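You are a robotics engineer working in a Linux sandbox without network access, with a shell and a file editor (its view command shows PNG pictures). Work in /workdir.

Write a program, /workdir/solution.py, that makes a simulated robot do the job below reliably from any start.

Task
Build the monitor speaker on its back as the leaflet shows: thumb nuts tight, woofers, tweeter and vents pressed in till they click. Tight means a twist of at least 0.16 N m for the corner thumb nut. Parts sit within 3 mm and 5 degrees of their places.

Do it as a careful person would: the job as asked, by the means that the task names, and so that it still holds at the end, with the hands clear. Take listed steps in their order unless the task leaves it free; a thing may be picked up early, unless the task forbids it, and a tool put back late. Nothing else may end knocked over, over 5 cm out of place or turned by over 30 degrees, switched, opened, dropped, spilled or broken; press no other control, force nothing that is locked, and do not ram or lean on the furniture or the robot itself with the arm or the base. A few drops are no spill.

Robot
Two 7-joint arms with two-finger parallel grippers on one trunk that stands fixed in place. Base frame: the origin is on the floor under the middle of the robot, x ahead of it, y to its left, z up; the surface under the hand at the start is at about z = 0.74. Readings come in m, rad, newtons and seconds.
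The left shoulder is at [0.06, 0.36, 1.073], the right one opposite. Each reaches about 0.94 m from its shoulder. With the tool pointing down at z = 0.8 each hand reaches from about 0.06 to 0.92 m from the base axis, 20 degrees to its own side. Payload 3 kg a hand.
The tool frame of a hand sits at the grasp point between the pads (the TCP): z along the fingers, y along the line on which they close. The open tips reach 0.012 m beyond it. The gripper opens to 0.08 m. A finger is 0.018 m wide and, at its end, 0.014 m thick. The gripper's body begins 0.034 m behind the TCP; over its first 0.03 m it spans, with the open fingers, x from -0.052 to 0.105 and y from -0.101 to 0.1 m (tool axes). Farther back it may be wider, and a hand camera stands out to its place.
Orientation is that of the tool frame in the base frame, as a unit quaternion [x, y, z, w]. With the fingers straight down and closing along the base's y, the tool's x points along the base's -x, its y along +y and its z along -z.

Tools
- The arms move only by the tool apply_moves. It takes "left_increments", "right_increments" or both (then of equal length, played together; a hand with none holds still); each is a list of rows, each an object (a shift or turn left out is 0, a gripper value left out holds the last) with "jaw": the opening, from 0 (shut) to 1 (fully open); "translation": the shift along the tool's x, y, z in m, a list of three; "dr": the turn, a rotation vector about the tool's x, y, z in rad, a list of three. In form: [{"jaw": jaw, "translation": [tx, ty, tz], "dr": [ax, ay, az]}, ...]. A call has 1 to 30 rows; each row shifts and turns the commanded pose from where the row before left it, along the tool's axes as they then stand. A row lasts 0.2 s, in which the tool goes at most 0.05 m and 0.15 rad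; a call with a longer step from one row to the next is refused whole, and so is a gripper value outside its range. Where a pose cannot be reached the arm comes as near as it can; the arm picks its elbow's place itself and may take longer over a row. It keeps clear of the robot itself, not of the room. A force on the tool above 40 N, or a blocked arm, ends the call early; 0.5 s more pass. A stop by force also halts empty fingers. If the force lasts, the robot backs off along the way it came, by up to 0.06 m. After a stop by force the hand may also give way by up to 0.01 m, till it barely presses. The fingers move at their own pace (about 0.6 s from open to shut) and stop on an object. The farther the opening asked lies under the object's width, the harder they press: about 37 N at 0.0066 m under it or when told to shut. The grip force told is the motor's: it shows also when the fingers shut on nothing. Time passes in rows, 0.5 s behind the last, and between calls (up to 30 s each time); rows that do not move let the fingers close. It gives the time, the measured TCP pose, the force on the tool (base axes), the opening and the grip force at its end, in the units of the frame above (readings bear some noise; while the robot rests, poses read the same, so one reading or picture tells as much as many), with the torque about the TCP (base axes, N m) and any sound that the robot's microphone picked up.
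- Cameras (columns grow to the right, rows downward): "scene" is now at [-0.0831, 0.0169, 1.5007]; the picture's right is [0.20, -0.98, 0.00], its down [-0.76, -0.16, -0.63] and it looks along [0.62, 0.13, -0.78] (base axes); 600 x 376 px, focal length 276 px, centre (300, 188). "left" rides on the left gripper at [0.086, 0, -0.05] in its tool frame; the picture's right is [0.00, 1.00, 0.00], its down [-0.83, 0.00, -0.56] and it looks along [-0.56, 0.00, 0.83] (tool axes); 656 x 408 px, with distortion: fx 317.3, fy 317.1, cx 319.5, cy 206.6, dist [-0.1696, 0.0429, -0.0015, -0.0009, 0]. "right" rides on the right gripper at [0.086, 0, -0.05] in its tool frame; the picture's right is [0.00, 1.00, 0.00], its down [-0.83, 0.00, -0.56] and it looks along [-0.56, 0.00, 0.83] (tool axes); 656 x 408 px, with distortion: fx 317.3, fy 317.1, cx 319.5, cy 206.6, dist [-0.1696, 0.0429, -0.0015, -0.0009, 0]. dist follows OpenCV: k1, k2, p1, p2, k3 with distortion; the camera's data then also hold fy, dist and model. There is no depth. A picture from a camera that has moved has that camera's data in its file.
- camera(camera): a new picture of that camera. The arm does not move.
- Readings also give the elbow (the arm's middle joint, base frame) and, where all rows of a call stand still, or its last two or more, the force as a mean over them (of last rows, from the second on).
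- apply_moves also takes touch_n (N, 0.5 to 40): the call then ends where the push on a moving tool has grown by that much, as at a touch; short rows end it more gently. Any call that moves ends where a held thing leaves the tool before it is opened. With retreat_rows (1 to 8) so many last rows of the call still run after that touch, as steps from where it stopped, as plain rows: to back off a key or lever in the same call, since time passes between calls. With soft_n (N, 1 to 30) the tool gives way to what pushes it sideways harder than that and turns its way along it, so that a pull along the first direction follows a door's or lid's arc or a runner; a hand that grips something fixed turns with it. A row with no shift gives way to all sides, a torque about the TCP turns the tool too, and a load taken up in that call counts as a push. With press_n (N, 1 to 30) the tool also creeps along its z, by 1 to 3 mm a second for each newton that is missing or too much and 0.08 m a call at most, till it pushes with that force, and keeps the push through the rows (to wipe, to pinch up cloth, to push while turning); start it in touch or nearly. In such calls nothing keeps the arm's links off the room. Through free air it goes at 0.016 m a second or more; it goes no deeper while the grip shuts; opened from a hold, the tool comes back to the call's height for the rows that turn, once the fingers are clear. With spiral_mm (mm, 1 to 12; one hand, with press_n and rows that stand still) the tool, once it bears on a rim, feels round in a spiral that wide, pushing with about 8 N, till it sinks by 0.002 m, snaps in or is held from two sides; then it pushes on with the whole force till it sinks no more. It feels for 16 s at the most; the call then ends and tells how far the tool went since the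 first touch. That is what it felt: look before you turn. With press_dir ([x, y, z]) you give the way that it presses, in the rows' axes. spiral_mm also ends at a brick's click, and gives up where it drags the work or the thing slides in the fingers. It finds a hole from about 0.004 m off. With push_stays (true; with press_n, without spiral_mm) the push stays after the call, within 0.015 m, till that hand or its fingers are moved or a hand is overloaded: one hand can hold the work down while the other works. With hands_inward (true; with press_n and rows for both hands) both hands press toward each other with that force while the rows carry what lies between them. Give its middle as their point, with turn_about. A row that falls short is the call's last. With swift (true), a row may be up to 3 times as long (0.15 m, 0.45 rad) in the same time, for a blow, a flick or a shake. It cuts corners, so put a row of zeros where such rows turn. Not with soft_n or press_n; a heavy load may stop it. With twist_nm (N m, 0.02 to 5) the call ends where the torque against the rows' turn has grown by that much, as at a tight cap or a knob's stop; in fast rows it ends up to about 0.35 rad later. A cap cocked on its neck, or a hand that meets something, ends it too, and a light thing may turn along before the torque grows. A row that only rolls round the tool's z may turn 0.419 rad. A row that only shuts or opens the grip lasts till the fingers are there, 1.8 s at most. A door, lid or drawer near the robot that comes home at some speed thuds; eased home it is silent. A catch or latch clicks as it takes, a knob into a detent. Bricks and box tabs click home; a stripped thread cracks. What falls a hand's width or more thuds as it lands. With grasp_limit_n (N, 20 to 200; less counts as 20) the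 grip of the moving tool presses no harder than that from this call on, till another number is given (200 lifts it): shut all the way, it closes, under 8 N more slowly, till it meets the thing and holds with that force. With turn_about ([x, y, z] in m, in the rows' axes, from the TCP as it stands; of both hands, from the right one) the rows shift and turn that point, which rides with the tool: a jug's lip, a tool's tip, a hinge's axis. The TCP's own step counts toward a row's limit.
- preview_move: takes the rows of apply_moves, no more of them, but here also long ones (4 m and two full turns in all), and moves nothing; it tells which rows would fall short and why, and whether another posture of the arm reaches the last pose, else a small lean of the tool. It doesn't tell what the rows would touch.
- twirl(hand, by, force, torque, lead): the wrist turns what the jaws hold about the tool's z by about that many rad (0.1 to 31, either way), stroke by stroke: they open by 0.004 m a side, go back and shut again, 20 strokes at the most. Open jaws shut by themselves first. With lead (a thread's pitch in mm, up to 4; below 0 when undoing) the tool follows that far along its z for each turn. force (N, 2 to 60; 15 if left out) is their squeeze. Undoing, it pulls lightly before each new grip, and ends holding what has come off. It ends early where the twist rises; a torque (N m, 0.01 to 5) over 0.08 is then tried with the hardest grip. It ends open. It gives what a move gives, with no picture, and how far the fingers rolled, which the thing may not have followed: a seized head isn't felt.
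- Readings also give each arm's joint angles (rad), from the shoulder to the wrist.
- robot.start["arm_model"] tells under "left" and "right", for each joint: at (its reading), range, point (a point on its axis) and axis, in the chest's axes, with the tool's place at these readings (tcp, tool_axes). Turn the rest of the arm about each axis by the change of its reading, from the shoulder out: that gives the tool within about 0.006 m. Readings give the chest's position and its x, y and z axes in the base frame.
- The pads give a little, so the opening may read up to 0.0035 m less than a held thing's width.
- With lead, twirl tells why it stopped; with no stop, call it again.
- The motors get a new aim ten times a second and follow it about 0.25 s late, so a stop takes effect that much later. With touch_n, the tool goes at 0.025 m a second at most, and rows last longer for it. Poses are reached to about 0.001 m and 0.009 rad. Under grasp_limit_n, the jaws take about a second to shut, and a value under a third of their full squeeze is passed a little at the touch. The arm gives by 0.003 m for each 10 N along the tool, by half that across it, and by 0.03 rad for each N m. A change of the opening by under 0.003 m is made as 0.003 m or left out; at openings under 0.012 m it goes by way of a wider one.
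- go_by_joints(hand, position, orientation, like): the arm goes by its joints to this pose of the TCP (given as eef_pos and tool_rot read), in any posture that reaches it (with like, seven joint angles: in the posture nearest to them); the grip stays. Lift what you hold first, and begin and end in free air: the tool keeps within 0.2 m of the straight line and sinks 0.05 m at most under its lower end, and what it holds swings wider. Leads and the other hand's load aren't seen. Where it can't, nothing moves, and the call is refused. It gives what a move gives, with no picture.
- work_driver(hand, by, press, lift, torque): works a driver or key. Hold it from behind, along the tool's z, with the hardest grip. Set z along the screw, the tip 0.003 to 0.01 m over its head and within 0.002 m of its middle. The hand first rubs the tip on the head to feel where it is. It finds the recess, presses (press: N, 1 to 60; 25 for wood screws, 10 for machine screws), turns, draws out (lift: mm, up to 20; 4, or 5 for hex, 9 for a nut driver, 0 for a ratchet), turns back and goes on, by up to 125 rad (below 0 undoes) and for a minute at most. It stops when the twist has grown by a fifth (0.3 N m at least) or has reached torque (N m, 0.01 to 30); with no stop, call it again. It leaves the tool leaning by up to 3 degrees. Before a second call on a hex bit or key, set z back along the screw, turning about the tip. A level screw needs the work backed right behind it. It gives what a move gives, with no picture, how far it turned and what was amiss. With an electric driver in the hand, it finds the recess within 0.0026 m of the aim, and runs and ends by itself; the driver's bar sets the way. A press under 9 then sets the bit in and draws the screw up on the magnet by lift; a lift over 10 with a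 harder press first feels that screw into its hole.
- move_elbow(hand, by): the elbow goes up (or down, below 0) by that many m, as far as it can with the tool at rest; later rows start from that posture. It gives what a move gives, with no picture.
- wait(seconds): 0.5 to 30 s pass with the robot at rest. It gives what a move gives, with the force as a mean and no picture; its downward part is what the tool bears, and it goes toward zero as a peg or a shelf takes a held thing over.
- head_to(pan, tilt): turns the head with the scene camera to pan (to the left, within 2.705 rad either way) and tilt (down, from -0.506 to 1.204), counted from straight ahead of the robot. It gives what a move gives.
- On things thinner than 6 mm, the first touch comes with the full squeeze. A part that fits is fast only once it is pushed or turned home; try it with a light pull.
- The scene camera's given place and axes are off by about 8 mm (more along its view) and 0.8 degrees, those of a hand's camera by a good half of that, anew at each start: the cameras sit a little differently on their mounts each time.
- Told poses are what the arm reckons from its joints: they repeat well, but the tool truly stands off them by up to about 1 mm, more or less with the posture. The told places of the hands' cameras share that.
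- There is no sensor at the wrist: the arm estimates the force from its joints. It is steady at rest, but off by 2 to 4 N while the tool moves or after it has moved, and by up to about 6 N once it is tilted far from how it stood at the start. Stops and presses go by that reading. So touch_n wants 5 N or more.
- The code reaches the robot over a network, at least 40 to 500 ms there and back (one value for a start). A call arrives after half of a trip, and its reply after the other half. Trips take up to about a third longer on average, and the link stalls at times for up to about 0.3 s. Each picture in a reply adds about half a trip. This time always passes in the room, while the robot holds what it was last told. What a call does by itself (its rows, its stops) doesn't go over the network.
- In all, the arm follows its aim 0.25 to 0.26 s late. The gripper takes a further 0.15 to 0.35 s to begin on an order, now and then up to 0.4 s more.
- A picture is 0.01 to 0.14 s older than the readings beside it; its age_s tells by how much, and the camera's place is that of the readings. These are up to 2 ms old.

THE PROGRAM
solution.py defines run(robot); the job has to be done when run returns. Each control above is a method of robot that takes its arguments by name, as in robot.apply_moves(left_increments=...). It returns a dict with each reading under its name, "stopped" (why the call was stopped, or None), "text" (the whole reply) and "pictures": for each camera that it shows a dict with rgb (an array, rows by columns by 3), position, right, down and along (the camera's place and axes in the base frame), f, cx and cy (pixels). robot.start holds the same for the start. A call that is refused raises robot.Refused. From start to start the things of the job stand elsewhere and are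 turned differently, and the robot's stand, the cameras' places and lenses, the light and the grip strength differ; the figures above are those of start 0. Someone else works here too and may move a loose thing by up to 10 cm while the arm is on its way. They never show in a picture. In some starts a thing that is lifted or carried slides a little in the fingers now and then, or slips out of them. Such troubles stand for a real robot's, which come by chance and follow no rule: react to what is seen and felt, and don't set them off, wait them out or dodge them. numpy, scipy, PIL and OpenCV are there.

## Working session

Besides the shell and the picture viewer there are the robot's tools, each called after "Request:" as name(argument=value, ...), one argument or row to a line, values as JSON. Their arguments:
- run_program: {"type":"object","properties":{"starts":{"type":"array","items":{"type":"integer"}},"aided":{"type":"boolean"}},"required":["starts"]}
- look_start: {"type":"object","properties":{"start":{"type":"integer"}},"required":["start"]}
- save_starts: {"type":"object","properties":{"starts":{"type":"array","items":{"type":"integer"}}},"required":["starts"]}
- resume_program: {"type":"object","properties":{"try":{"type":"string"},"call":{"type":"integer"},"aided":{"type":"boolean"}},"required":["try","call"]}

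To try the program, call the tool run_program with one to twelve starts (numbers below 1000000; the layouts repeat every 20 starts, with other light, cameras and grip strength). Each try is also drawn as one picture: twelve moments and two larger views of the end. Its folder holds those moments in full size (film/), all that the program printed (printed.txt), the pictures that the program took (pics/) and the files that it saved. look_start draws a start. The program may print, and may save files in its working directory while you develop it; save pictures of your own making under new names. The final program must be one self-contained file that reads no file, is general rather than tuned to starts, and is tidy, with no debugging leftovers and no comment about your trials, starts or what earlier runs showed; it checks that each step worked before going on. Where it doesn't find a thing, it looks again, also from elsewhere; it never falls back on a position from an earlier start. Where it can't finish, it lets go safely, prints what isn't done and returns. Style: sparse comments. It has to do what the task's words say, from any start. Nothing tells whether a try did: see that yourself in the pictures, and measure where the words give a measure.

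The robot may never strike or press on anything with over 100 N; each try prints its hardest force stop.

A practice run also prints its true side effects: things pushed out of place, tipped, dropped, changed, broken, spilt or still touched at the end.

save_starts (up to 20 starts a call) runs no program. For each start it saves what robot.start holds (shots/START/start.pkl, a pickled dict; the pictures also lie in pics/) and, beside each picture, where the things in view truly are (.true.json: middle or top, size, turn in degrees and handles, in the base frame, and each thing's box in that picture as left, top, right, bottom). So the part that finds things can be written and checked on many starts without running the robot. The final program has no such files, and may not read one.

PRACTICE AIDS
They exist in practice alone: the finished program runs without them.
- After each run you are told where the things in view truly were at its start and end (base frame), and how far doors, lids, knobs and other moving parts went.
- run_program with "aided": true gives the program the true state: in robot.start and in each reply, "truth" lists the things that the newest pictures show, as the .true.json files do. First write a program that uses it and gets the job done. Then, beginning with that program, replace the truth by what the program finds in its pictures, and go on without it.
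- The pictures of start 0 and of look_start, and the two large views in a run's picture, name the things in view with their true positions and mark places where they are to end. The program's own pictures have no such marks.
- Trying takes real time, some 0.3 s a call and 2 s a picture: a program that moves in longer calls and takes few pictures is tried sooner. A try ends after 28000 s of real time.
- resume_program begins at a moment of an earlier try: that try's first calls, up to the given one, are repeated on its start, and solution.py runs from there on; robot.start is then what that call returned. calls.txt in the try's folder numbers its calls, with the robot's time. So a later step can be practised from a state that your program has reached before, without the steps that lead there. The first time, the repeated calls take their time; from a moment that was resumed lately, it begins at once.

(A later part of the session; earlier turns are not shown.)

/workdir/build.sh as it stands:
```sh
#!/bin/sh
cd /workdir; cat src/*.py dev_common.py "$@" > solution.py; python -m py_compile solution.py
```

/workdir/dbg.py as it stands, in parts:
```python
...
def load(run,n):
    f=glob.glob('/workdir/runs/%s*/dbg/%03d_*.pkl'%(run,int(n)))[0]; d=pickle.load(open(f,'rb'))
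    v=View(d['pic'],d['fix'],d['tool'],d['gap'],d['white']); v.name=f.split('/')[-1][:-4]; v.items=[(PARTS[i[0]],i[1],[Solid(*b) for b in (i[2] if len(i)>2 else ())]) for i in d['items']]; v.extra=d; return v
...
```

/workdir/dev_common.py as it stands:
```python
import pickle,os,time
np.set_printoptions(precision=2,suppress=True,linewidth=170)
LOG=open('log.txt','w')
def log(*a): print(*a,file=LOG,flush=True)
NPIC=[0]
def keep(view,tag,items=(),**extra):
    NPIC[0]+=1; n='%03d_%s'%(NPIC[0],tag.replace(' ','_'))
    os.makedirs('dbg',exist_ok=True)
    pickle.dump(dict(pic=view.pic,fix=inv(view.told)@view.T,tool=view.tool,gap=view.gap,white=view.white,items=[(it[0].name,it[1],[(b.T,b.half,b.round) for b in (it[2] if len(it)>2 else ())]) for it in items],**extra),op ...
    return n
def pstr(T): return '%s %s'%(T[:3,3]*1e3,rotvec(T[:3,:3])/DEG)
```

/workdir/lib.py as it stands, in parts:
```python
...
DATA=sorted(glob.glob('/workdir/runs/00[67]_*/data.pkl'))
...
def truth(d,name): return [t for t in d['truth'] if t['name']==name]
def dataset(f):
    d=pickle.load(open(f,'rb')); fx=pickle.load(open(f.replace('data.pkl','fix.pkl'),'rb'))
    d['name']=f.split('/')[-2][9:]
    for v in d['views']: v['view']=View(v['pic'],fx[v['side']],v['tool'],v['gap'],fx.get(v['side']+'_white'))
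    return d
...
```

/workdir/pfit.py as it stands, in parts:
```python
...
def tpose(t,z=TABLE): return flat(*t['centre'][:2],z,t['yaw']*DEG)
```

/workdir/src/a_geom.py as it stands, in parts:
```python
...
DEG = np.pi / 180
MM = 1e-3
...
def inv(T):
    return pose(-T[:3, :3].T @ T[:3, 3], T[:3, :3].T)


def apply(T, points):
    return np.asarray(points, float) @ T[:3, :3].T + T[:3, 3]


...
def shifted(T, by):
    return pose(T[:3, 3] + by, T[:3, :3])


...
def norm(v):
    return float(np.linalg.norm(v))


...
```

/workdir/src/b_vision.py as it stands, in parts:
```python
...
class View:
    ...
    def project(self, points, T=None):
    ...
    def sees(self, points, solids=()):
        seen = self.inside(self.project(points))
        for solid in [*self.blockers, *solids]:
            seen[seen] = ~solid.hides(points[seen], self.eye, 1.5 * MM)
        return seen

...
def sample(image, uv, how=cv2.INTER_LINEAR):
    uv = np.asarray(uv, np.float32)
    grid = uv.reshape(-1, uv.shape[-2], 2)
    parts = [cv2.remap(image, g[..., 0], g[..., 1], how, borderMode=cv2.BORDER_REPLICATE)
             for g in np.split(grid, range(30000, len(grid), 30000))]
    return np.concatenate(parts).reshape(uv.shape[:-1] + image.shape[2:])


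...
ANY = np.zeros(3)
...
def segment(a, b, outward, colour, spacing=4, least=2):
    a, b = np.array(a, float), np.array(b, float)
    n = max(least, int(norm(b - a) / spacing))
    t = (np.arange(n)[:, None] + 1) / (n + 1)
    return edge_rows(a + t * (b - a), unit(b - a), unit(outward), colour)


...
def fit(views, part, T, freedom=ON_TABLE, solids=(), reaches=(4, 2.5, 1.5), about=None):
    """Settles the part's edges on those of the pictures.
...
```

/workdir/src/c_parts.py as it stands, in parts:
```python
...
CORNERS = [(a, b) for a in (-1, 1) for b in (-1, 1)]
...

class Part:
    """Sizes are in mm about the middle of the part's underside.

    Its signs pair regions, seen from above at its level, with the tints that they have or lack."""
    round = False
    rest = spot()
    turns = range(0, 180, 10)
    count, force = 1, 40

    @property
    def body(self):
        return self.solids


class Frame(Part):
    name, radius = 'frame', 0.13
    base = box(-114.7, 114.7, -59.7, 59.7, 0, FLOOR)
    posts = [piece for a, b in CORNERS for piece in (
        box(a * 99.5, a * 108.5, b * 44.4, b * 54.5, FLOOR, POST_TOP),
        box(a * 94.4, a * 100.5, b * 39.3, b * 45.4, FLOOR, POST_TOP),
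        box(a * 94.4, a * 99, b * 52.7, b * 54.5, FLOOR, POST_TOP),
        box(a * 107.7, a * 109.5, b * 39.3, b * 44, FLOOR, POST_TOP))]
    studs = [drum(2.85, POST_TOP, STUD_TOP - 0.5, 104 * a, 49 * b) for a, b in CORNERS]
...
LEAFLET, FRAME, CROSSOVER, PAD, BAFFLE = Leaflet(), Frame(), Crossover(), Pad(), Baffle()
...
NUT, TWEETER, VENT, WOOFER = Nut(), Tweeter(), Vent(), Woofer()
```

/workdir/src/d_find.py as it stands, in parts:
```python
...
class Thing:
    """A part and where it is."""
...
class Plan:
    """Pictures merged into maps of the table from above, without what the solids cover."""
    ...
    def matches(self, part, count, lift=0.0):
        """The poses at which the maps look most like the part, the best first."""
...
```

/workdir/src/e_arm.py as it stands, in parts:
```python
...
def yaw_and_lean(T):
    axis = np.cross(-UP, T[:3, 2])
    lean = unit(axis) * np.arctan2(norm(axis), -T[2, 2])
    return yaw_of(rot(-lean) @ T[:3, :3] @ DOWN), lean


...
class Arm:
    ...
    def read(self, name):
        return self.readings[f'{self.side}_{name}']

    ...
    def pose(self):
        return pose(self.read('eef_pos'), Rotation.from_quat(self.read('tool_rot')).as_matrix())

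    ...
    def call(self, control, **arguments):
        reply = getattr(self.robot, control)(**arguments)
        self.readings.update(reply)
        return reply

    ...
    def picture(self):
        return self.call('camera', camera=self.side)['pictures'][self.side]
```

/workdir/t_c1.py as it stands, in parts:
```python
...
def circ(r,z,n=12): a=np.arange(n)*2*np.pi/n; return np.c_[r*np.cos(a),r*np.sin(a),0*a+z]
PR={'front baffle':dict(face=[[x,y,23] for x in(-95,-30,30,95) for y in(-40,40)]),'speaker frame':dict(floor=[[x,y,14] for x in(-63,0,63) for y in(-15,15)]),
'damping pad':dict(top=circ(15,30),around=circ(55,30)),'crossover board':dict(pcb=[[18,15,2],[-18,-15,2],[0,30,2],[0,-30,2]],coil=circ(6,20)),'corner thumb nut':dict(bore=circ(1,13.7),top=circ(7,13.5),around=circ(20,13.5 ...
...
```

View /workdir/v/a.png

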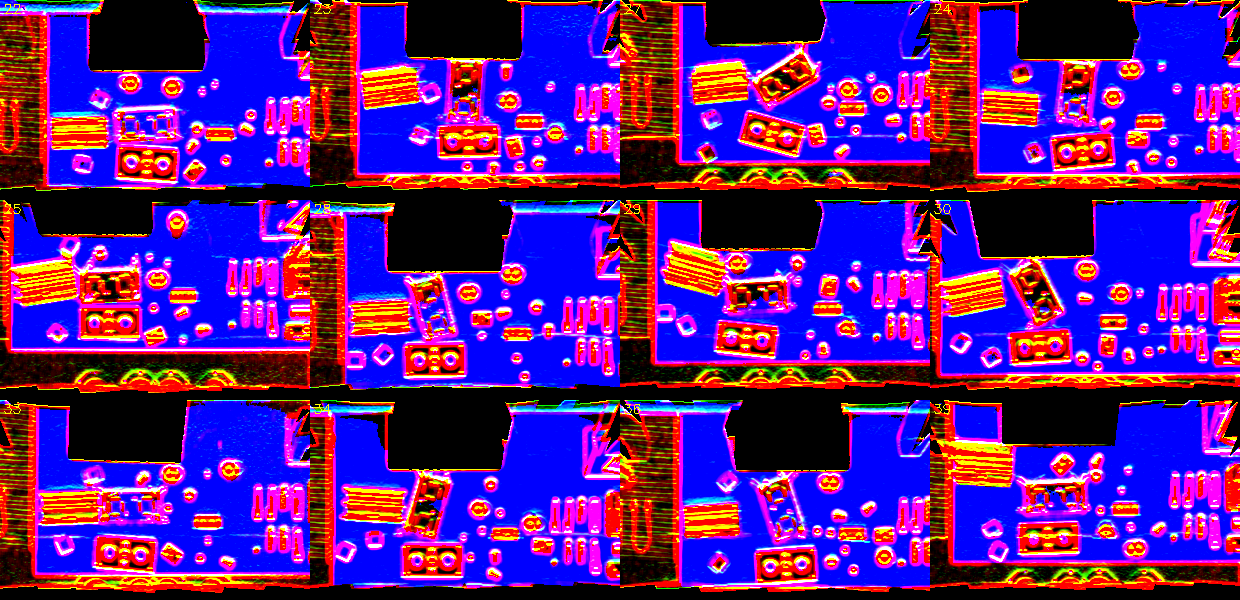

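```bash
cd /workdir
cat > t_l2.py <<'E'
from pfit import *
class Lf:
    radius=.3; solids=[]
    def __init__(s,**k): s.__dict__.update(k)
    def edges(s,eye):
        up=np.array([np.sin(s.lean*DEG),0,np.cos(s.lean*DEG)]); b=np.array([0,0,0])
        return np.vstack([segment(b+[0,-s.w,0],b+[0,s.w,0],-up,ANY,8)]+[segment(b+[0,q*s.w,0],b+[0,q*s.w,0]+up*220,[0,q,0],ANY,3) for q in(-1,1)])
for k in range(12):
    d=dataset(DATA[k]); V=[v['view'] for v in d['views'] if v['tag']=='survey']; P=Plan(V)
    T=P.matches(LEAFLET,1)[0][1]; F=tpose(truth(d,'speaker frame')[0])
    sc=[]
    for l in range(10,44,3):
        f=max((fit(V,Lf(lean=l,w=210),shifted(T,[0,dy,0]),(5,5,0,0,0,2),reaches=(4,2.5,1.5)) for dy in(-.005,0,.005)),key=lambda f:f.count); sc.append((f.share,l))
    W=[T2[:2,3] for s,T2 in Plan(V,Thing(LEAFLET,T).body).matches(WOOFER,2)]
    print(d['name'],'lean',[(l,round(s,2)) for s,l in sorted(sc)[::-1][:3]],'nut to edge %.0f'%(-1e3*apply(inv(T)@F,np.array([[104*a,49*b,0] for a,b in CORNERS])*MM)[:,0].max()),[(w.round(2).tolist(),round(min(norm(w-[.06,.36]),norm(w-[.06,-.36])),3)) for w in W])
E
python t_l2.py
```

```text
22 lean [(31, 0.61), (37, 0.57), (34, 0.57)] nut to edge 175 [([0.64, -0.07], 0.648), ([0.66, 0.1], 0.652)]
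23 lean [(25, 0.54), (28, 0.52), (31, 0.51)] nut to edge 37 [([0.59, -0.17], 0.562), ([0.46, -0.36], 0.4)]
27 lean [(28, 0.64), (31, 0.62), (25, 0.61)] nut to edge 73 [([0.61, -0.42], 0.555), ([0.63, -0.3], 0.577)]
24 lean [(31, 0.54), (28, 0.54), (25, 0.51)] nut to edge 37 [([0.6, -0.11], 0.599), ([0.71, -0.18], 0.67)]
25 lean [(31, 0.66), (34, 0.65), (37, 0.63)] nut to edge 165 [([0.67, -0.01], 0.702), ([0.88, -0.09], 0.86)]
28 lean [(31, 0.59), (34, 0.59), (25, 0.57)] nut to edge 48 [([0.62, -0.01], 0.658), ([0.69, -0.19], 0.651)]
29 lean [(31, 0.67), (28, 0.67), (34, 0.66)] nut to edge 150 [([0.49, -0.29], 0.433), ([0.73, 0.15], 0.703)]
30 lean [(31, 0.55), (28, 0.52), (25, 0.49)] nut to edge 45 [([0.62, -0.14], 0.601), ([0.7, -0.01], 0.732)]
33 lean [(31, 0.63), (28, 0.6), (34, 0.59)] nut to edge 138 [([0.69, -0.06], 0.695), ([0.71, -0.3], 0.649)]
34 lean [(25, 0.62), (28, 0.59), (37, 0.57)] nut to edge 46 [([0.51, -0.27], 0.457), ([0.56, -0.06], 0.586)]
36 lean [(28, 0.58), (31, 0.56), (25, 0.54)] nut to edge 54 [([0.37, -0.43], 0.318), ([0.66, -0.22], 0.612)]
39 lean [(34, 0.56), (22, 0.55), (16, 0.54)] nut to edge 173 [([0.4, -0.2], 0.375), ([0.47, -0.08], 0.497)]
```

```bash
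cd /workdir && cat > t_l3.py <<'E'
from pfit import *
for k in (1,3,5,9,10):
    d=dataset(DATA[k]); V=[v['view'] for v in d['views'] if v['tag']=='survey']; P=Plan(V)
    T=P.matches(LEAFLET,1)[0][1]; res=[]
    u,w=np.meshgrid(np.arange(5,300,1.5),np.arange(-200,200,1.5))
    for l in np.arange(22,38,1.):
      for dx in (-4,-2,0,2,4):
        Q=apply(T,np.stack([u*np.sin(l*DEG)+dx,w,u*np.cos(l*DEG)],-1)*MM); I=[];S=[]
        for v in V:
            s=v.sees(Q.reshape(-1,3)).reshape(u.shape); g=np.log(sample(v.image,v.project(Q)).mean(-1)+.02); I.append(cv2.GaussianBlur(g,(0,0),1)-cv2.GaussianBlur(g,(0,0),5)); S.append(s)
        c=[(np.corrcoef(I[a][m],I[b][m])[0,1],m.sum()) for a in range(8) for b in range(a) for m in [S[a]&S[b]] if m.sum()>2000]
        c=np.array(c); res.append((round(c[:,0]@c[:,1]/c[:,1].sum(),3),l,dx))
    print(d['name'],[tuple(map(float,r)) for r in sorted(res)[::-1][:3]])
E
python t_l3.py
```

```text
23 [(0.602, 26.0, -4.0), (0.6, 25.0, -4.0), (0.593, 24.0, -4.0)]
24 [(0.62, 28.0, -4.0), (0.618, 27.0, -4.0), (0.605, 29.0, -4.0)]
28 [(0.72, 29.0, -2.0), (0.717, 31.0, -4.0), (0.717, 30.0, -4.0)]
34 [(0.796, 28.0, -4.0), (0.789, 27.0, -4.0), (0.782, 29.0, -4.0)]
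36 [(0.799, 30.0, -4.0), (0.781, 31.0, -4.0), (0.78, 29.0, -4.0)]
```

```bash
cd /workdir && grep -n -i "twirl" runs/012_start0/log.txt runs/013_start0/log.txt | cut -c1-700; grep -n -i -A2 "twirl" runs/013_start0/calls.txt | head -20; grep -E "press_n|^off|goal|held|loc" runs/013_start0/log.txt | cut -c1-260 | sed -n 1,60p
```

```text
runs/012_start0/log.txt:111:  #96 twirl r {'hand': 'right', 'by': 6.28, 'force': 20, 'torque': 0.22, 'lead': 1.0} [551.6  36.9 854. ] [-2.7  1.   0.3] gap 34.3 0N fingers rolled: 6.283 | strokes: 4
runs/012_start0/log.txt:113:  #98 twirl r {'hand': 'right', 'by': 6.28, 'force': 20, 'torque': 0.22, 'lead': 1.0} [551.1  36.7 852.3] [-1.   0.7  0. ] gap 34.3 0N fingers rolled: 6.283 | strokes: 4
runs/012_start0/log.txt:115:  #100 twirl r {'hand': 'right', 'by': 6.28, 'force': 20, 'torque': 0.22, 'lead': 1.0} [551.2  36.7 851. ] [-1.3  1.1  0.6] gap 34.3 0N fingers rolled: 6.283 | strokes: 4
runs/013_start0/log.txt:1:  #1 twirl r {'hand': 'right', 'by': 25, 'force': 20, 'torque': 0.24, 'lead': 1.0} [549.8  36.1 849.7] [-1.2  0.6  1.5] gap 34.3 0N fingers rolled: 17.279 | strokes: 7
runs/013_start0/log.txt:3:  #3 twirl r {'hand': 'right', 'by': 25, 'force': 20, 'torque': 0.24, 'lead': 1.0} [549.5  36.4 850.4] [-1.7  0.4  1.5] gap 34.3 0N fingers rolled: 8.587 | strokes: 6 | stopped: the twist at the wrist rose to the torque asked for
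206:206 375.2 s twirl
207-207 375.4 s camera
208:208 404.9 s twirl
209-209 405.1 s camera
210:210 434.1 s twirl
211-211 434.3 s camera
212:212 498.0 s twirl
213-213 498.2 s camera
214:214 556.7 s twirl
215-215 556.9 s camera
216-216 558.6 s apply_moves
loc tweeter [-0.95  0.22  0.  ] [0. 0. 0.] share 1.00 n 44 003_tweeter
held tweeter [ 0. -0. -0.] [ 0. -0.  0.] share 0.00 n 0 004_held
loc front baffle [ 0.36 -2.28  0.04] [-0.08  0.05 -0.35] share 0.91 n 241 005_front_baffle
goal [594.16 142.84 860.14]
off [1.25 0.56 1.95] [-0.11 -0.69 -0.  ]
loc tweeter [ 0.88 -0.21  0.  ] [0. 0. 0.] share 0.36 n 16 007_tweeter
press goal [594.72 142.56 851.74]
  #24 apply_moves l {'press_n': 10} [593.6 142.8 845.4] [-4.7  2.5  9.4] gap 21.8 0N 
  #25 apply_moves l {'press_n': 16} [593.6 142.8 845.4] [-7.   3.4 15.9] gap 21.8 0N 
  #26 apply_moves l {'press_n': 22} [593.6 142.7 845.4] [-9.8  5.2 21.9] gap 21.8 0N 
  #27 apply_moves l {'press_n': 30} [593.6 142.7 845.4] [-12.1   6.3  28.7] gap 21.8 0N 
loc tweeter [ 0.1  -0.24  0.  ] [ 0.  0. -0.] share 0.39 n 17 009_tweeter
held bass vent [-1.58  0.62 -1.65] [0.   2.15 1.48] share 0.77 n 10 011_held
held bass vent [-0.61  0.23 -0.87] [-0.    4.64 -2.59] share 0.77 n 10 012_held
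off [ 0.31  0.04 -0.35] [0.13 0.13 0.08] [1.433, -0.216, -0.806, 2.51, 1.126, 0.539, -1.892] [0.026, -0.072, 0.63, 2.433, 1.223, 0.644, -1.888]
held bass vent [-0.82  0.38 -0.85] [0.53 5.51 0.  ] share 0.98 n 49 015_held
held bass vent [-1.41  0.57 -0.25] [0.34 5.77 0.  ] share 0.83 n 43 016_held
held bass vent [ 0.15 -0.45 -0.  ] [-0.1  -0.11 -0.  ] share 0.82 n 41 017_held
loc front baffle [ 0.04 -0.21 -0.1 ] [-0.   -0.03 -0.01] share 0.90 n 224 018_front_baffle
goal [557.28 141.17 842.62]
off [ -3.51  -0.05 -30.18] [-0.33 -0.08  0.22]
  #56 apply_moves l {'press_n': 8, 'spiral_mm': 2} [556.3 141.5 846. ] [-3.  -0.3  3. ] gap 23.5 37N the left tool went since the first touch: [-0.0015, 0.0006, -0.0272] | stopped in row 3 (left hand): it sank and bears again, or is held from two sides; the co
off [ 0.64  0.34 -3.46] [0.25 0.95 0.31]
loc bass vent [ 0.78 -0.14  0.  ] [ 0.  0. -0.] share 0.26 n 17 020_bass_vent
press goal [558.51 141.29 852.7 ]
  #63 apply_moves l {'press_n': 10} [559.5 141.4 854.5] [-1.2  1.2  8.7] gap 9.2 0N 
  #64 apply_moves l {'press_n': 16} [559.5 141.4 854.4] [-2.2  4.2 15.4] gap 9.2 0N 
  #65 apply_moves l {'press_n': 22} [559.  141.2 853.6] [-5.7  5.1 23.2] gap 9.2 0N heard: snap
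  #66 apply_moves l {'press_n': 30} [559.1 141.2 853.6] [-7.9  6.1 30.3] gap 9.2 0N 
loc bass vent [-0.46  0.5   0.  ] [0. 0. 0.] share 0.49 n 31 022_bass_vent
loc woofer [-0.14 -0.32  0.  ] [0. 0. 0.] share 0.96 n 96 023_woofer
held woofer [-1.38  0.43 -0.15] [ 0.1   0.18 -0.  ] share 0.72 n 62 024_held
loc front baffle [0.08 0.17 0.14] [ 0.   -0.08 -0.17] share 0.80 n 179 025_front_baffle
goal [593.15  80.21 839.69]
off [  1.37   0.14 -14.21] [-0.24  0.06 -0.  ]
loc woofer [ 0.71 -1.    0.  ] [0. 0. 0.] share 0.98 n 98 027_woofer
press goal [596.59  80.42 851.44]
  #88 apply_moves r {'press_n': 10} [595.7  81.  854.4] [-2.   1.3  9.7] gap 48.3 0N 
  #89 apply_moves r {'press_n': 16} [595.7  81.3 854.3] [-3.6 -0.5 15.5] gap 48.3 0N 
  #90 apply_moves r {'press_n': 22} [595.4  81.1 853.5] [-8.5 -4.8 21.8] gap 48.3 0N heard: snap
  #91 apply_moves r {'press_n': 30} [595.4  81.2 853.4] [-11.1  -7.4  29.5] gap 48.3 0N 
loc woofer [-0.73  0.4   0.  ] [0. 0. 0.] share 0.93 n 93 029_woofer
```

```bash
cd /workdir && cat > dev_r.py <<'E'
def run(robot):
    rd=dict(robot.start); a=Arm(robot,rd,'right'); print(rd['t'],a.read('joint angles'))
    for by in (1.57,0.9):
        r=a.call('twirl',hand='right',by=by,force=20,torque=.24,lead=1.0); print(r['t'],a.read('joint angles'),a.gap,r['text'].split('\n')[-3:], r['stopped'])
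E
./build.sh dev_r.py
```

```text
(no output)
```

Request:
resume_program(
  try="012_start0",
  call=211,
)

```text
start 0: the program ran to its end; ended at 457 s after 2 calls; force stops 0; side effects: none; picture: runs/014_start0/film.png
truly, at the start (base frame, m): speaker frame middle [0.597, 0.145, 0.792], turned -88.0 degrees; crossover board middle [0.411, -0.139, 0.75], turned -90.0 degrees; damping pad middle [0.418, 0.45, 0.755], turned -132.0 degrees; damping pad middle [0.455, 0.349, 0.755], turned -44.0 degrees; long side board middle [0.612, 0.385, 0.783], turned -90.0 degrees; long side board middle [0.657, 0.385, 0.783], turned -90.0 degrees; short side board middle [0.567, 0.443, 0.783], turned -90.0 degrees; short side board middle [0.567, 0.327, 0.783], turned -90.0 degrees; front baffle middle [0.457, 0.13, 0.758], turned -90.0 degrees; corner thumb nut middle [0.552, -0.276, 0.747], turned 38.0 degrees; corner thumb nut middle [0.451, -0.292, 0.747], turned 34.0 degrees; corner thumb nut middle [0.367, 0.045, 0.747], turned 25.0 degrees; corner thumb nut middle [0.43, -0.037, 0.747], turned -29.0 degrees; tweeter middle [0.738, 0.262, 0.752], turned 12.0 degrees; bass vent middle [0.6, -0.017, 0.751], turned -67.0 degrees; bass vent middle [0.622, -0.183, 0.751], turned 139.0 degrees
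truly, at the end (base frame, m): speaker frame middle [0.596, 0.142, 0.792], turned -88.0 degrees; damping pad middle [0.594, 0.079, 0.772], turned -88.0 degrees; long side board middle [0.645, 0.144, 0.789], turned -88.0 degrees; long side board middle [0.547, 0.14, 0.789], turned -88.0 degrees; short side board middle [0.6, 0.038, 0.789], turned 2.0 degrees; short side board middle [0.592, 0.246, 0.789], turned 2.0 degrees; front baffle middle [0.596, 0.143, 0.828], turned -88.0 degrees; corner thumb nut middle [0.552, -0.276, 0.747], turned 38.0 degrees; corner thumb nut middle [0.451, -0.292, 0.747], turned 34.0 degrees; corner thumb nut middle [0.367, 0.045, 0.747], turned 25.0 degrees; corner thumb nut middle [0.55, 0.037, 0.843], turned -156.0 degrees; tweeter middle [0.738, 0.262, 0.752], turned 12.0 degrees; bass vent middle [0.6, -0.017, 0.751], turned -67.0 degrees; bass vent middle [0.622, -0.183, 0.751], turned 139.0 degrees; woofer middle [0.72, -0.052, 0.759], turned -163.0 degrees; woofer middle [0.775, -0.164, 0.759], turned 90.0 degrees
434.3 [0.621, 0.557, 0.054, 1.876, 0.014, 0.738, 0.658]
442.5 [0.927, 0.572, -0.269, 1.876, 0.262, 0.752, 2.077] 0.0343 ['head pan, tilt: [0.206, 0.89]', 'fingers rolled: 1.571', 'strokes: 2'] None
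456.5 [0.892, 0.564, -0.23, 1.887, 0.232, 0.735, 1.936] 0.0343 ['head pan, tilt: [0.206, 0.89]', 'fingers rolled: 0.908', 'strokes: 1'] None
```

View /workdir/runs/014_start0/film.png

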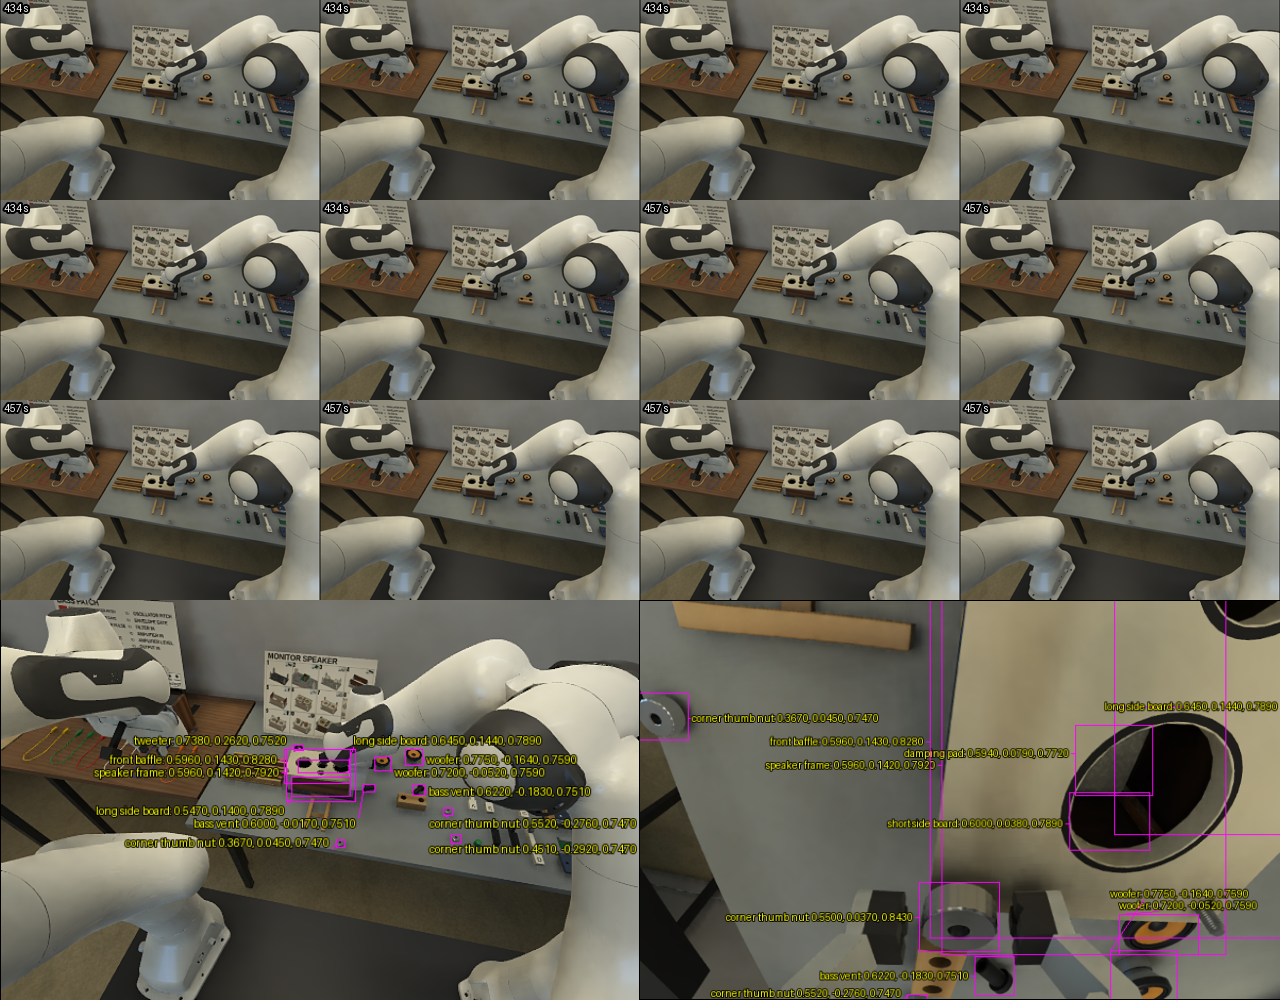

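```bash
cd /workdir && cat > dev_r.py <<'E'
def run(robot):
    rd=dict(robot.start); a=Arm(robot,rd,'right')
    def go(rows,**k):
        r=a.call('apply_moves',right_increments=rows,**k); log('%.1f'%r['t'],'yaw %.2f'%yaw_and_lean(a.pose)[0],a.pose[:3,3]*1e3,a.force,np.array(a.read('moment'))*1e3,'%.1f %.0f'%(a.gap*1e3,a.read('finger_force')),r['stopped'],r['text'].split('head pan')[1][22:]); return r
    go([{'dr':[0,0,-.3]}]*5)
    total=0
    for k in range(12):
        go([{'jaw':0}],grasp_limit_n=20); y0=yaw_and_lean(a.pose)[0]
        r=go([{'dr':[0,0,.2],'translation':[0,0,.2/6283]}]*15,twist_nm=.06); d=(y0-yaw_and_lean(a.pose)[0]+.3)%(2*np.pi)-.3; total+=d; log('total',total)
        if r['stopped']: break
        go([{'jaw':.4}]+[{'dr':[0,0,-.375]}]*8)
    go([{'jaw':.4}]+[{'dr':[0,0,-d/8]}]*8); go([{}]*3)
    go([{'jaw':0}],grasp_limit_n=200)
    for k in range(16):
        go([{'dr':[0,0,.025]}]*2)
        if abs(a.read('moment')[2])>.33: break
    go([{'jaw':.4}])
E
./build.sh dev_r.py
```

```text
(no output)
```

Request:
resume_program(
  try="012_start0",
  call=211,
)

```text
start 0: the program ran to its end; ended at 464 s after 23 calls; force stops 0; side effects: none; picture: runs/015_start0/film.png
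truly, at the start (base frame, m): speaker frame middle [0.597, 0.145, 0.792], turned -88.0 degrees; crossover board middle [0.411, -0.139, 0.75], turned -90.0 degrees; damping pad middle [0.418, 0.45, 0.755], turned -132.0 degrees; damping pad middle [0.455, 0.349, 0.755], turned -44.0 degrees; long side board middle [0.612, 0.385, 0.783], turned -90.0 degrees; long side board middle [0.657, 0.385, 0.783], turned -90.0 degrees; short side board middle [0.567, 0.443, 0.783], turned -90.0 degrees; short side board middle [0.567, 0.327, 0.783], turned -90.0 degrees; front baffle middle [0.457, 0.13, 0.758], turned -90.0 degrees; corner thumb nut middle [0.552, -0.276, 0.747], turned 38.0 degrees; corner thumb nut middle [0.451, -0.292, 0.747], turned 34.0 degrees; corner thumb nut middle [0.367, 0.045, 0.747], turned 25.0 degrees; corner thumb nut middle [0.43, -0.037, 0.747], turned -29.0 degrees; tweeter middle [0.738, 0.262, 0.752], turned 12.0 degrees; bass vent middle [0.6, -0.017, 0.751], turned -67.0 degrees; bass vent middle [0.622, -0.183, 0.751], turned 139.0 degrees
truly, at the end (base frame, m): speaker frame middle [0.596, 0.142, 0.792], turned -88.0 degrees; long side board middle [0.645, 0.144, 0.789], turned -88.0 degrees; long side board middle [0.547, 0.14, 0.789], turned -88.0 degrees; short side board middle [0.6, 0.039, 0.789], turned 2.0 degrees; short side board middle [0.592, 0.246, 0.789], turned 2.0 degrees; front baffle middle [0.597, 0.143, 0.828], turned -88.0 degrees; corner thumb nut middle [0.552, -0.276, 0.747], turned 38.0 degrees; corner thumb nut middle [0.451, -0.292, 0.747], turned 34.0 degrees; corner thumb nut middle [0.367, 0.045, 0.747], turned 25.0 degrees; corner thumb nut middle [0.551, 0.037, 0.843], turned -66.0 degrees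; tweeter middle [0.738, 0.262, 0.752], turned 12.0 degrees; bass vent middle [0.6, -0.017, 0.751], turned -67.0 degrees; bass vent middle [0.622, -0.183, 0.751], turned 139.0 degrees; woofer middle [0.72, -0.052, 0.759], turned -163.0 degrees; woofer middle [0.775, -0.164, 0.759], turned 90.0 degrees; baffle rest middle [0.457, 0.13, 0.747], turned -90.0 degrees
```

```bash
cd /workdir && cut -c1-200 runs/015_start0/log.txt
```

```text
436.2 yaw 1.50 [551.1  37.3 851.7] [-1.5  0.1 -0.3] [ -60. -280.    0.] 34.3 0 None 
437.9 yaw 1.50 [550.9  37.1 851.6] [-2.2 -0.1  0.4] [ -40. -320.   50.] 21.4 18 None 
439.0 yaw 1.39 [550.9  37.1 851.6] [-0.9  2.   0.6] [-170. -260.   50.] 21.4 18 stopped in row 2 (right hand): the torque grew by the amount asked; the commanded pose is now the measured one stopped i
total 0.11198152044337784
441.9 yaw 1.50 [551.   37.2 851.8] [-1.4  0.5 -0.3] [ -10. -240.   10.] 32.3 0 None 
443.2 yaw 1.50 [551.1  37.2 851.8] [-1.3  0.4 -0.2] [ -20. -240.   10.] 32.3 0 None 
444.6 yaw 1.50 [550.8  37.2 851.8] [-2.5  0.2  0. ] [  40. -250.  -30.] 21.1 37 None 
445.7 yaw 1.45 [550.9  37.2 851.8] [-3.1  2.1  0.4] [-180. -380.   30.] 21.1 37 None 
446.8 yaw 1.40 [550.9  37.2 851.8] [-1.7  1.2  0.5] [-220. -320.   60.] 21.1 37 None 
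447.9 yaw 1.35 [550.9  37.2 851.8] [-2.9  0.4  0.4] [ -40. -460.  100.] 21.1 37 None 
449.0 yaw 1.31 [550.9  37.2 851.8] [-3.   1.1 -0.1] [ -50. -440.   80.] 21.1 37 None 
450.1 yaw 1.25 [550.9  37.2 851.7] [-1.8  0.5  0.6] [  40. -490.    0.] 21.1 37 None 
451.3 yaw 1.20 [550.9  37.2 851.7] [-1.  -0.5  0.2] [  40. -350.   90.] 21.1 37 None 
452.4 yaw 1.15 [551.   37.2 851.7] [-2.   1.9  0.3] [-170. -470.   70.] 21.1 37 None 
453.5 yaw 1.10 [551.   37.2 851.7] [-2.7  1.5  0.6] [ -30. -470.  150.] 21.1 37 None 
454.6 yaw 1.05 [551.   37.2 851.7] [-3.2  0.5  1.1] [-250. -580.  200.] 21.1 37 None 
455.8 yaw 1.00 [551.1  37.1 851.7] [-1.7  0.4  1.8] [-180. -250.  260.] 21.1 38 None 
456.9 yaw 0.95 [551.1  37.1 851.7] [-2.3  0.7  0.7] [ -60. -370.  210.] 21.1 37 None 
458.0 yaw 0.90 [551.1  37.1 851.7] [-2.2  0.8  0.6] [-180. -300.  140.] 21.1 37 None 
459.1 yaw 0.85 [551.1  37.1 851.7] [-1.4  1.3  0.2] [-260. -260.  170.] 21.1 38 None 
460.2 yaw 0.80 [551.1  37.1 851.7] [-2.5  0.2  0. ] [-180. -240.  190.] 21.1 37 None 
461.4 yaw 0.75 [551.1  37.1 851.7] [-2.   1.1  2.3] [-180. -230.  110.] 21.1 37 None 
462.5 yaw 0.70 [551.2  37.1 851.6] [-1.2  0.8  1.5] [-240. -170.  160.] 21.1 37 None 
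463.6 yaw 0.70 [551.3  36.9 851.7] [-1.5  1.1  1.3] [-130. -140.  110.] 32.0 0 None 
```

```bash
cd /workdir && cat > dev_r.py <<'E'
def run(robot):
    rd=dict(robot.start); a=Arm(robot,rd,'right')
    def st(r,k):
        a.picture(); th=rd['truth']
        log(k,'%.1f'%r['t'],'yaw %.2f q7 %.2f'%(yaw_and_lean(a.pose)[0],a.read('joint angles')[6]),a.pose[2,3]*1e3,r['stopped'],r['text'].split('head pan')[1][22:].replace('\n','|'),[(t['name'][-5:],t['centre'],t['yaw']) for t in th if ('nut' in t['name'] and t['centre'][2]>.8) or 'front' in t['name']])
    for k in range(4):
        r=a.call('twirl',hand='right',by=31,force=20,torque=.16,lead=1.0); st(r,.16)
        if 'stopped:' in r['text']: break
    for t in (.16,.24,.24,.32,.32,.4,.5,.7,1.0):
        r=a.call('twirl',hand='right',by=2,force=20,torque=t,lead=1.0); st(r,t)
E
./build.sh dev_r.py
```

```text
(no output)
```

Request:
resume_program(
  try="012_start0",
  call=211,
  aided=true,
)

```text
start 0: the program ran to its end; ended at 705 s after 22 calls; force stops 0; side effects: none; picture: runs/016_start0/film.png
truly, at the start (base frame, m): speaker frame middle [0.597, 0.145, 0.792], turned -88.0 degrees; crossover board middle [0.411, -0.139, 0.75], turned -90.0 degrees; damping pad middle [0.418, 0.45, 0.755], turned -132.0 degrees; damping pad middle [0.455, 0.349, 0.755], turned -44.0 degrees; long side board middle [0.612, 0.385, 0.783], turned -90.0 degrees; long side board middle [0.657, 0.385, 0.783], turned -90.0 degrees; short side board middle [0.567, 0.443, 0.783], turned -90.0 degrees; short side board middle [0.567, 0.327, 0.783], turned -90.0 degrees; front baffle middle [0.457, 0.13, 0.758], turned -90.0 degrees; corner thumb nut middle [0.552, -0.276, 0.747], turned 38.0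 degrees; corner thumb nut middle [0.451, -0.292, 0.747], turned 34.0 degrees; corner thumb nut middle [0.367, 0.045, 0.747], turned 25.0 degrees; corner thumb nut middle [0.43, -0.037, 0.747], turned -29.0 degrees; tweeter middle [0.738, 0.262, 0.752], turned 12.0 degrees; bass vent middle [0.6, -0.017, 0.751], turned -67.0 degrees; bass vent middle [0.622, -0.183, 0.751], turned 139.0 degrees
truly, at the end (base frame, m): speaker frame middle [0.594, 0.139, 0.792], turned -89.0 degrees; damping pad middle [0.593, 0.203, 0.769], turned 92.0 degrees; long side board middle [0.643, 0.141, 0.789], turned -89.0 degrees; long side board middle [0.545, 0.138, 0.789], turned -89.0 degrees; short side board middle [0.596, 0.036, 0.789], turned 1.0 degrees; short side board middle [0.591, 0.243, 0.789], turned 1.0 degrees; front baffle middle [0.594, 0.14, 0.828], turned -89.0 degrees; corner thumb nut middle [0.552, -0.276, 0.747], turned 38.0 degrees; corner thumb nut middle [0.451, -0.292, 0.747], turned 34.0 degrees; corner thumb nut middle [0.367, 0.045, 0.747], turned 25.0 degrees; corner thumb nut middle [0.547, 0.034, 0.84], turned -52.0 degrees; tweeter middle [0.738, 0.262, 0.752], turned 12.0 degrees; bass vent middle [0.6, -0.017, 0.751], turned -67.0 degrees; bass vent middle [0.622, -0.183, 0.751], turned 139.0 degrees; woofer middle [0.72, -0.052, 0.759], turned -163.0 degrees; woofer middle [0.775, -0.164, 0.759], turned 90.0 degrees
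```

```bash
cd /workdir && cut -c1-330 runs/016_start0/log.txt
```

```text
0.16 497.8 yaw -1.58 q7 2.08 849.8 None fingers rolled: 17.279|strokes: 7 [('affle', [0.596, 0.143, 0.828], -88.0), ('b nut', [0.549, 0.037, 0.84], 74.0)]
0.16 522.0 yaw 0.49 q7 0.21 849.4000000000001 the twist at the wrist rose to the torque asked for fingers rolled: 1.937|strokes: 3|stopped: the twist at the wrist rose to the torque asked for [('affle', [0.596, 0.143, 0.828], -88.0), ('b nut', [0.549, 0.037, 0.84], -46.0)]
0.16 534.9 yaw 0.43 q7 0.28 849.6 the twist at the wrist rose to the torque asked for fingers rolled: 0.035|strokes: 2|stopped: the twist at the wrist rose to the torque asked for [('affle', [0.596, 0.143, 0.828], -88.0), ('b nut', [0.549, 0.037, 0.84], -48.0)]
0.24 544.8 yaw -1.57 q7 2.09 849.5 None fingers rolled: 2.007|strokes: 2 [('affle', [0.596, 0.143, 0.828], -88.0), ('b nut', [0.549, 0.037, 0.84], -49.0)]
0.24 569.2 yaw -1.45 q7 2.01 849.9 None fingers rolled: 2.007|strokes: 3 [('affle', [0.595, 0.142, 0.828], -88.0), ('b nut', [0.549, 0.036, 0.84], -49.0)]
0.32 592.1 yaw -1.34 q7 1.91 850.3 None fingers rolled: 2.007|strokes: 2 [('affle', [0.595, 0.142, 0.828], -88.0), ('b nut', [0.548, 0.036, 0.84], -50.0)]
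0.32 614.5 yaw -1.23 q7 1.81 850.5 None fingers rolled: 2.007|strokes: 2 [('affle', [0.595, 0.142, 0.828], -88.0), ('b nut', [0.548, 0.036, 0.84], -51.0)]
0.4 636.9 yaw -1.13 q7 1.72 850.8 None fingers rolled: 2.007|strokes: 2 [('affle', [0.595, 0.142, 0.828], -88.0), ('b nut', [0.548, 0.036, 0.84], -51.0)]
0.5 659.0 yaw -1.01 q7 1.52 850.9 None fingers rolled: 2.007|strokes: 3 [('affle', [0.595, 0.142, 0.828], -88.0), ('b nut', [0.548, 0.035, 0.84], -51.0)]
0.7 681.7 yaw -0.89 q7 1.43 851.4000000000001 None fingers rolled: 2.007|strokes: 3 [('affle', [0.594, 0.141, 0.828], -89.0), ('b nut', [0.547, 0.035, 0.84], -52.0)]
1.0 704.6 yaw -0.78 q7 1.35 851.3 None fingers rolled: 2.007|strokes: 3 [('affle', [0.594, 0.14, 0.828], -89.0), ('b nut', [0.547, 0.034, 0.84], -52.0)]
```

```bash
cd /workdir
python - <<'E'
from lib import *
import json
for n in range(20):
    s=pickle.load(open(f'shots/{n}/start.pkl','rb')); print(n,s['left_eef_pos'],s['right_eef_pos'],s['left_tool_rot']==s['right_tool_rot']==[0,1,0,0],end=' | ' if n%2==0 else '\n')
print([k for k in s])
E
python - <<'E'
s=open('/workdir/src/c_parts.py').read()
print(s[s.index('class Part:'):s.index('class Frame')])
E
```

```text
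0 [0.5796, 0.3797, 1.0101] [0.6488, -0.1943, 0.9927] True | 1 [0.5108, 0.407, 1.032] [0.4823, -0.0546, 1.0193] True
2 [0.5109, 0.2149, 0.9849] [0.502, -0.2324, 0.9886] True | 3 [0.5779, 0.2332, 1.0344] [0.4789, -0.2876, 0.9863] False
4 [0.4922, 0.237, 1.0036] [0.5722, -0.2296, 1.0907] False | 5 [0.437, 0.2831, 1.0191] [0.4799, -0.0719, 1.0136] False
6 [0.5987, 0.316, 1.0403] [0.6269, -0.2114, 1.0052] False | 7 [0.605, 0.1738, 1.0719] [0.5464, -0.4042, 1.0794] True
8 [0.4708, 0.2962, 1.0413] [0.4951, -0.174, 1.0666] False | 9 [0.514, 0.2818, 1.0136] [0.601, -0.1567, 1.0592] True
10 [0.5037, 0.3896, 1.0103] [0.479, -0.0771, 1.0026] False | 11 [0.5751, 0.2719, 1.0687] [0.6313, -0.1774, 1.0493] True
12 [0.597, 0.2833, 1.0195] [0.5016, -0.2615, 0.9939] False | 13 [0.5445, 0.3656, 1.0253] [0.5101, -0.1681, 1.0768] True
14 [0.4885, 0.2624, 1.0631] [0.5614, -0.1713, 1.0848] True | 15 [0.5954, 0.2596, 1.0743] [0.6437, -0.183, 0.9899] False
16 [0.5445, 0.1264, 1.0006] [0.4934, -0.3301, 0.996] False | 17 [0.5324, 0.3943, 1.0567] [0.5176, -0.149, 0.9969] True
18 [0.3843, 0.4028, 1.0929] [0.6698, -0.025, 1.0227] True | 19 [0.4875, 0.3418, 1.0736] [0.5383, -0.1606, 1.0426] False
['stopped', 'text', 't', 'left_eef_pos', 'left_tool_rot', 'left_force', 'left_moment', 'left_finger_gap', 'left_finger_force', 'left_joint angles', 'left_elbow', 'right_eef_pos', 'right_tool_rot', 'right_force', 'right_moment', 'right_finger_gap', 'right_finger_force', 'right_joint angles', 'right_elbow', 'chest position', 'chest axes', 'head pan, tilt', 'pictures', 'arm_model']
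class Part:
    """Sizes are in mm about the middle of the part's underside.

    Its signs pair regions, seen from above at its level, with the tints that they have or lack."""
    round = False
    rest = spot()
    turns = range(0, 180, 10)
    count, force = 1, 40

    @property
    def body(self):
        return self.solids
```

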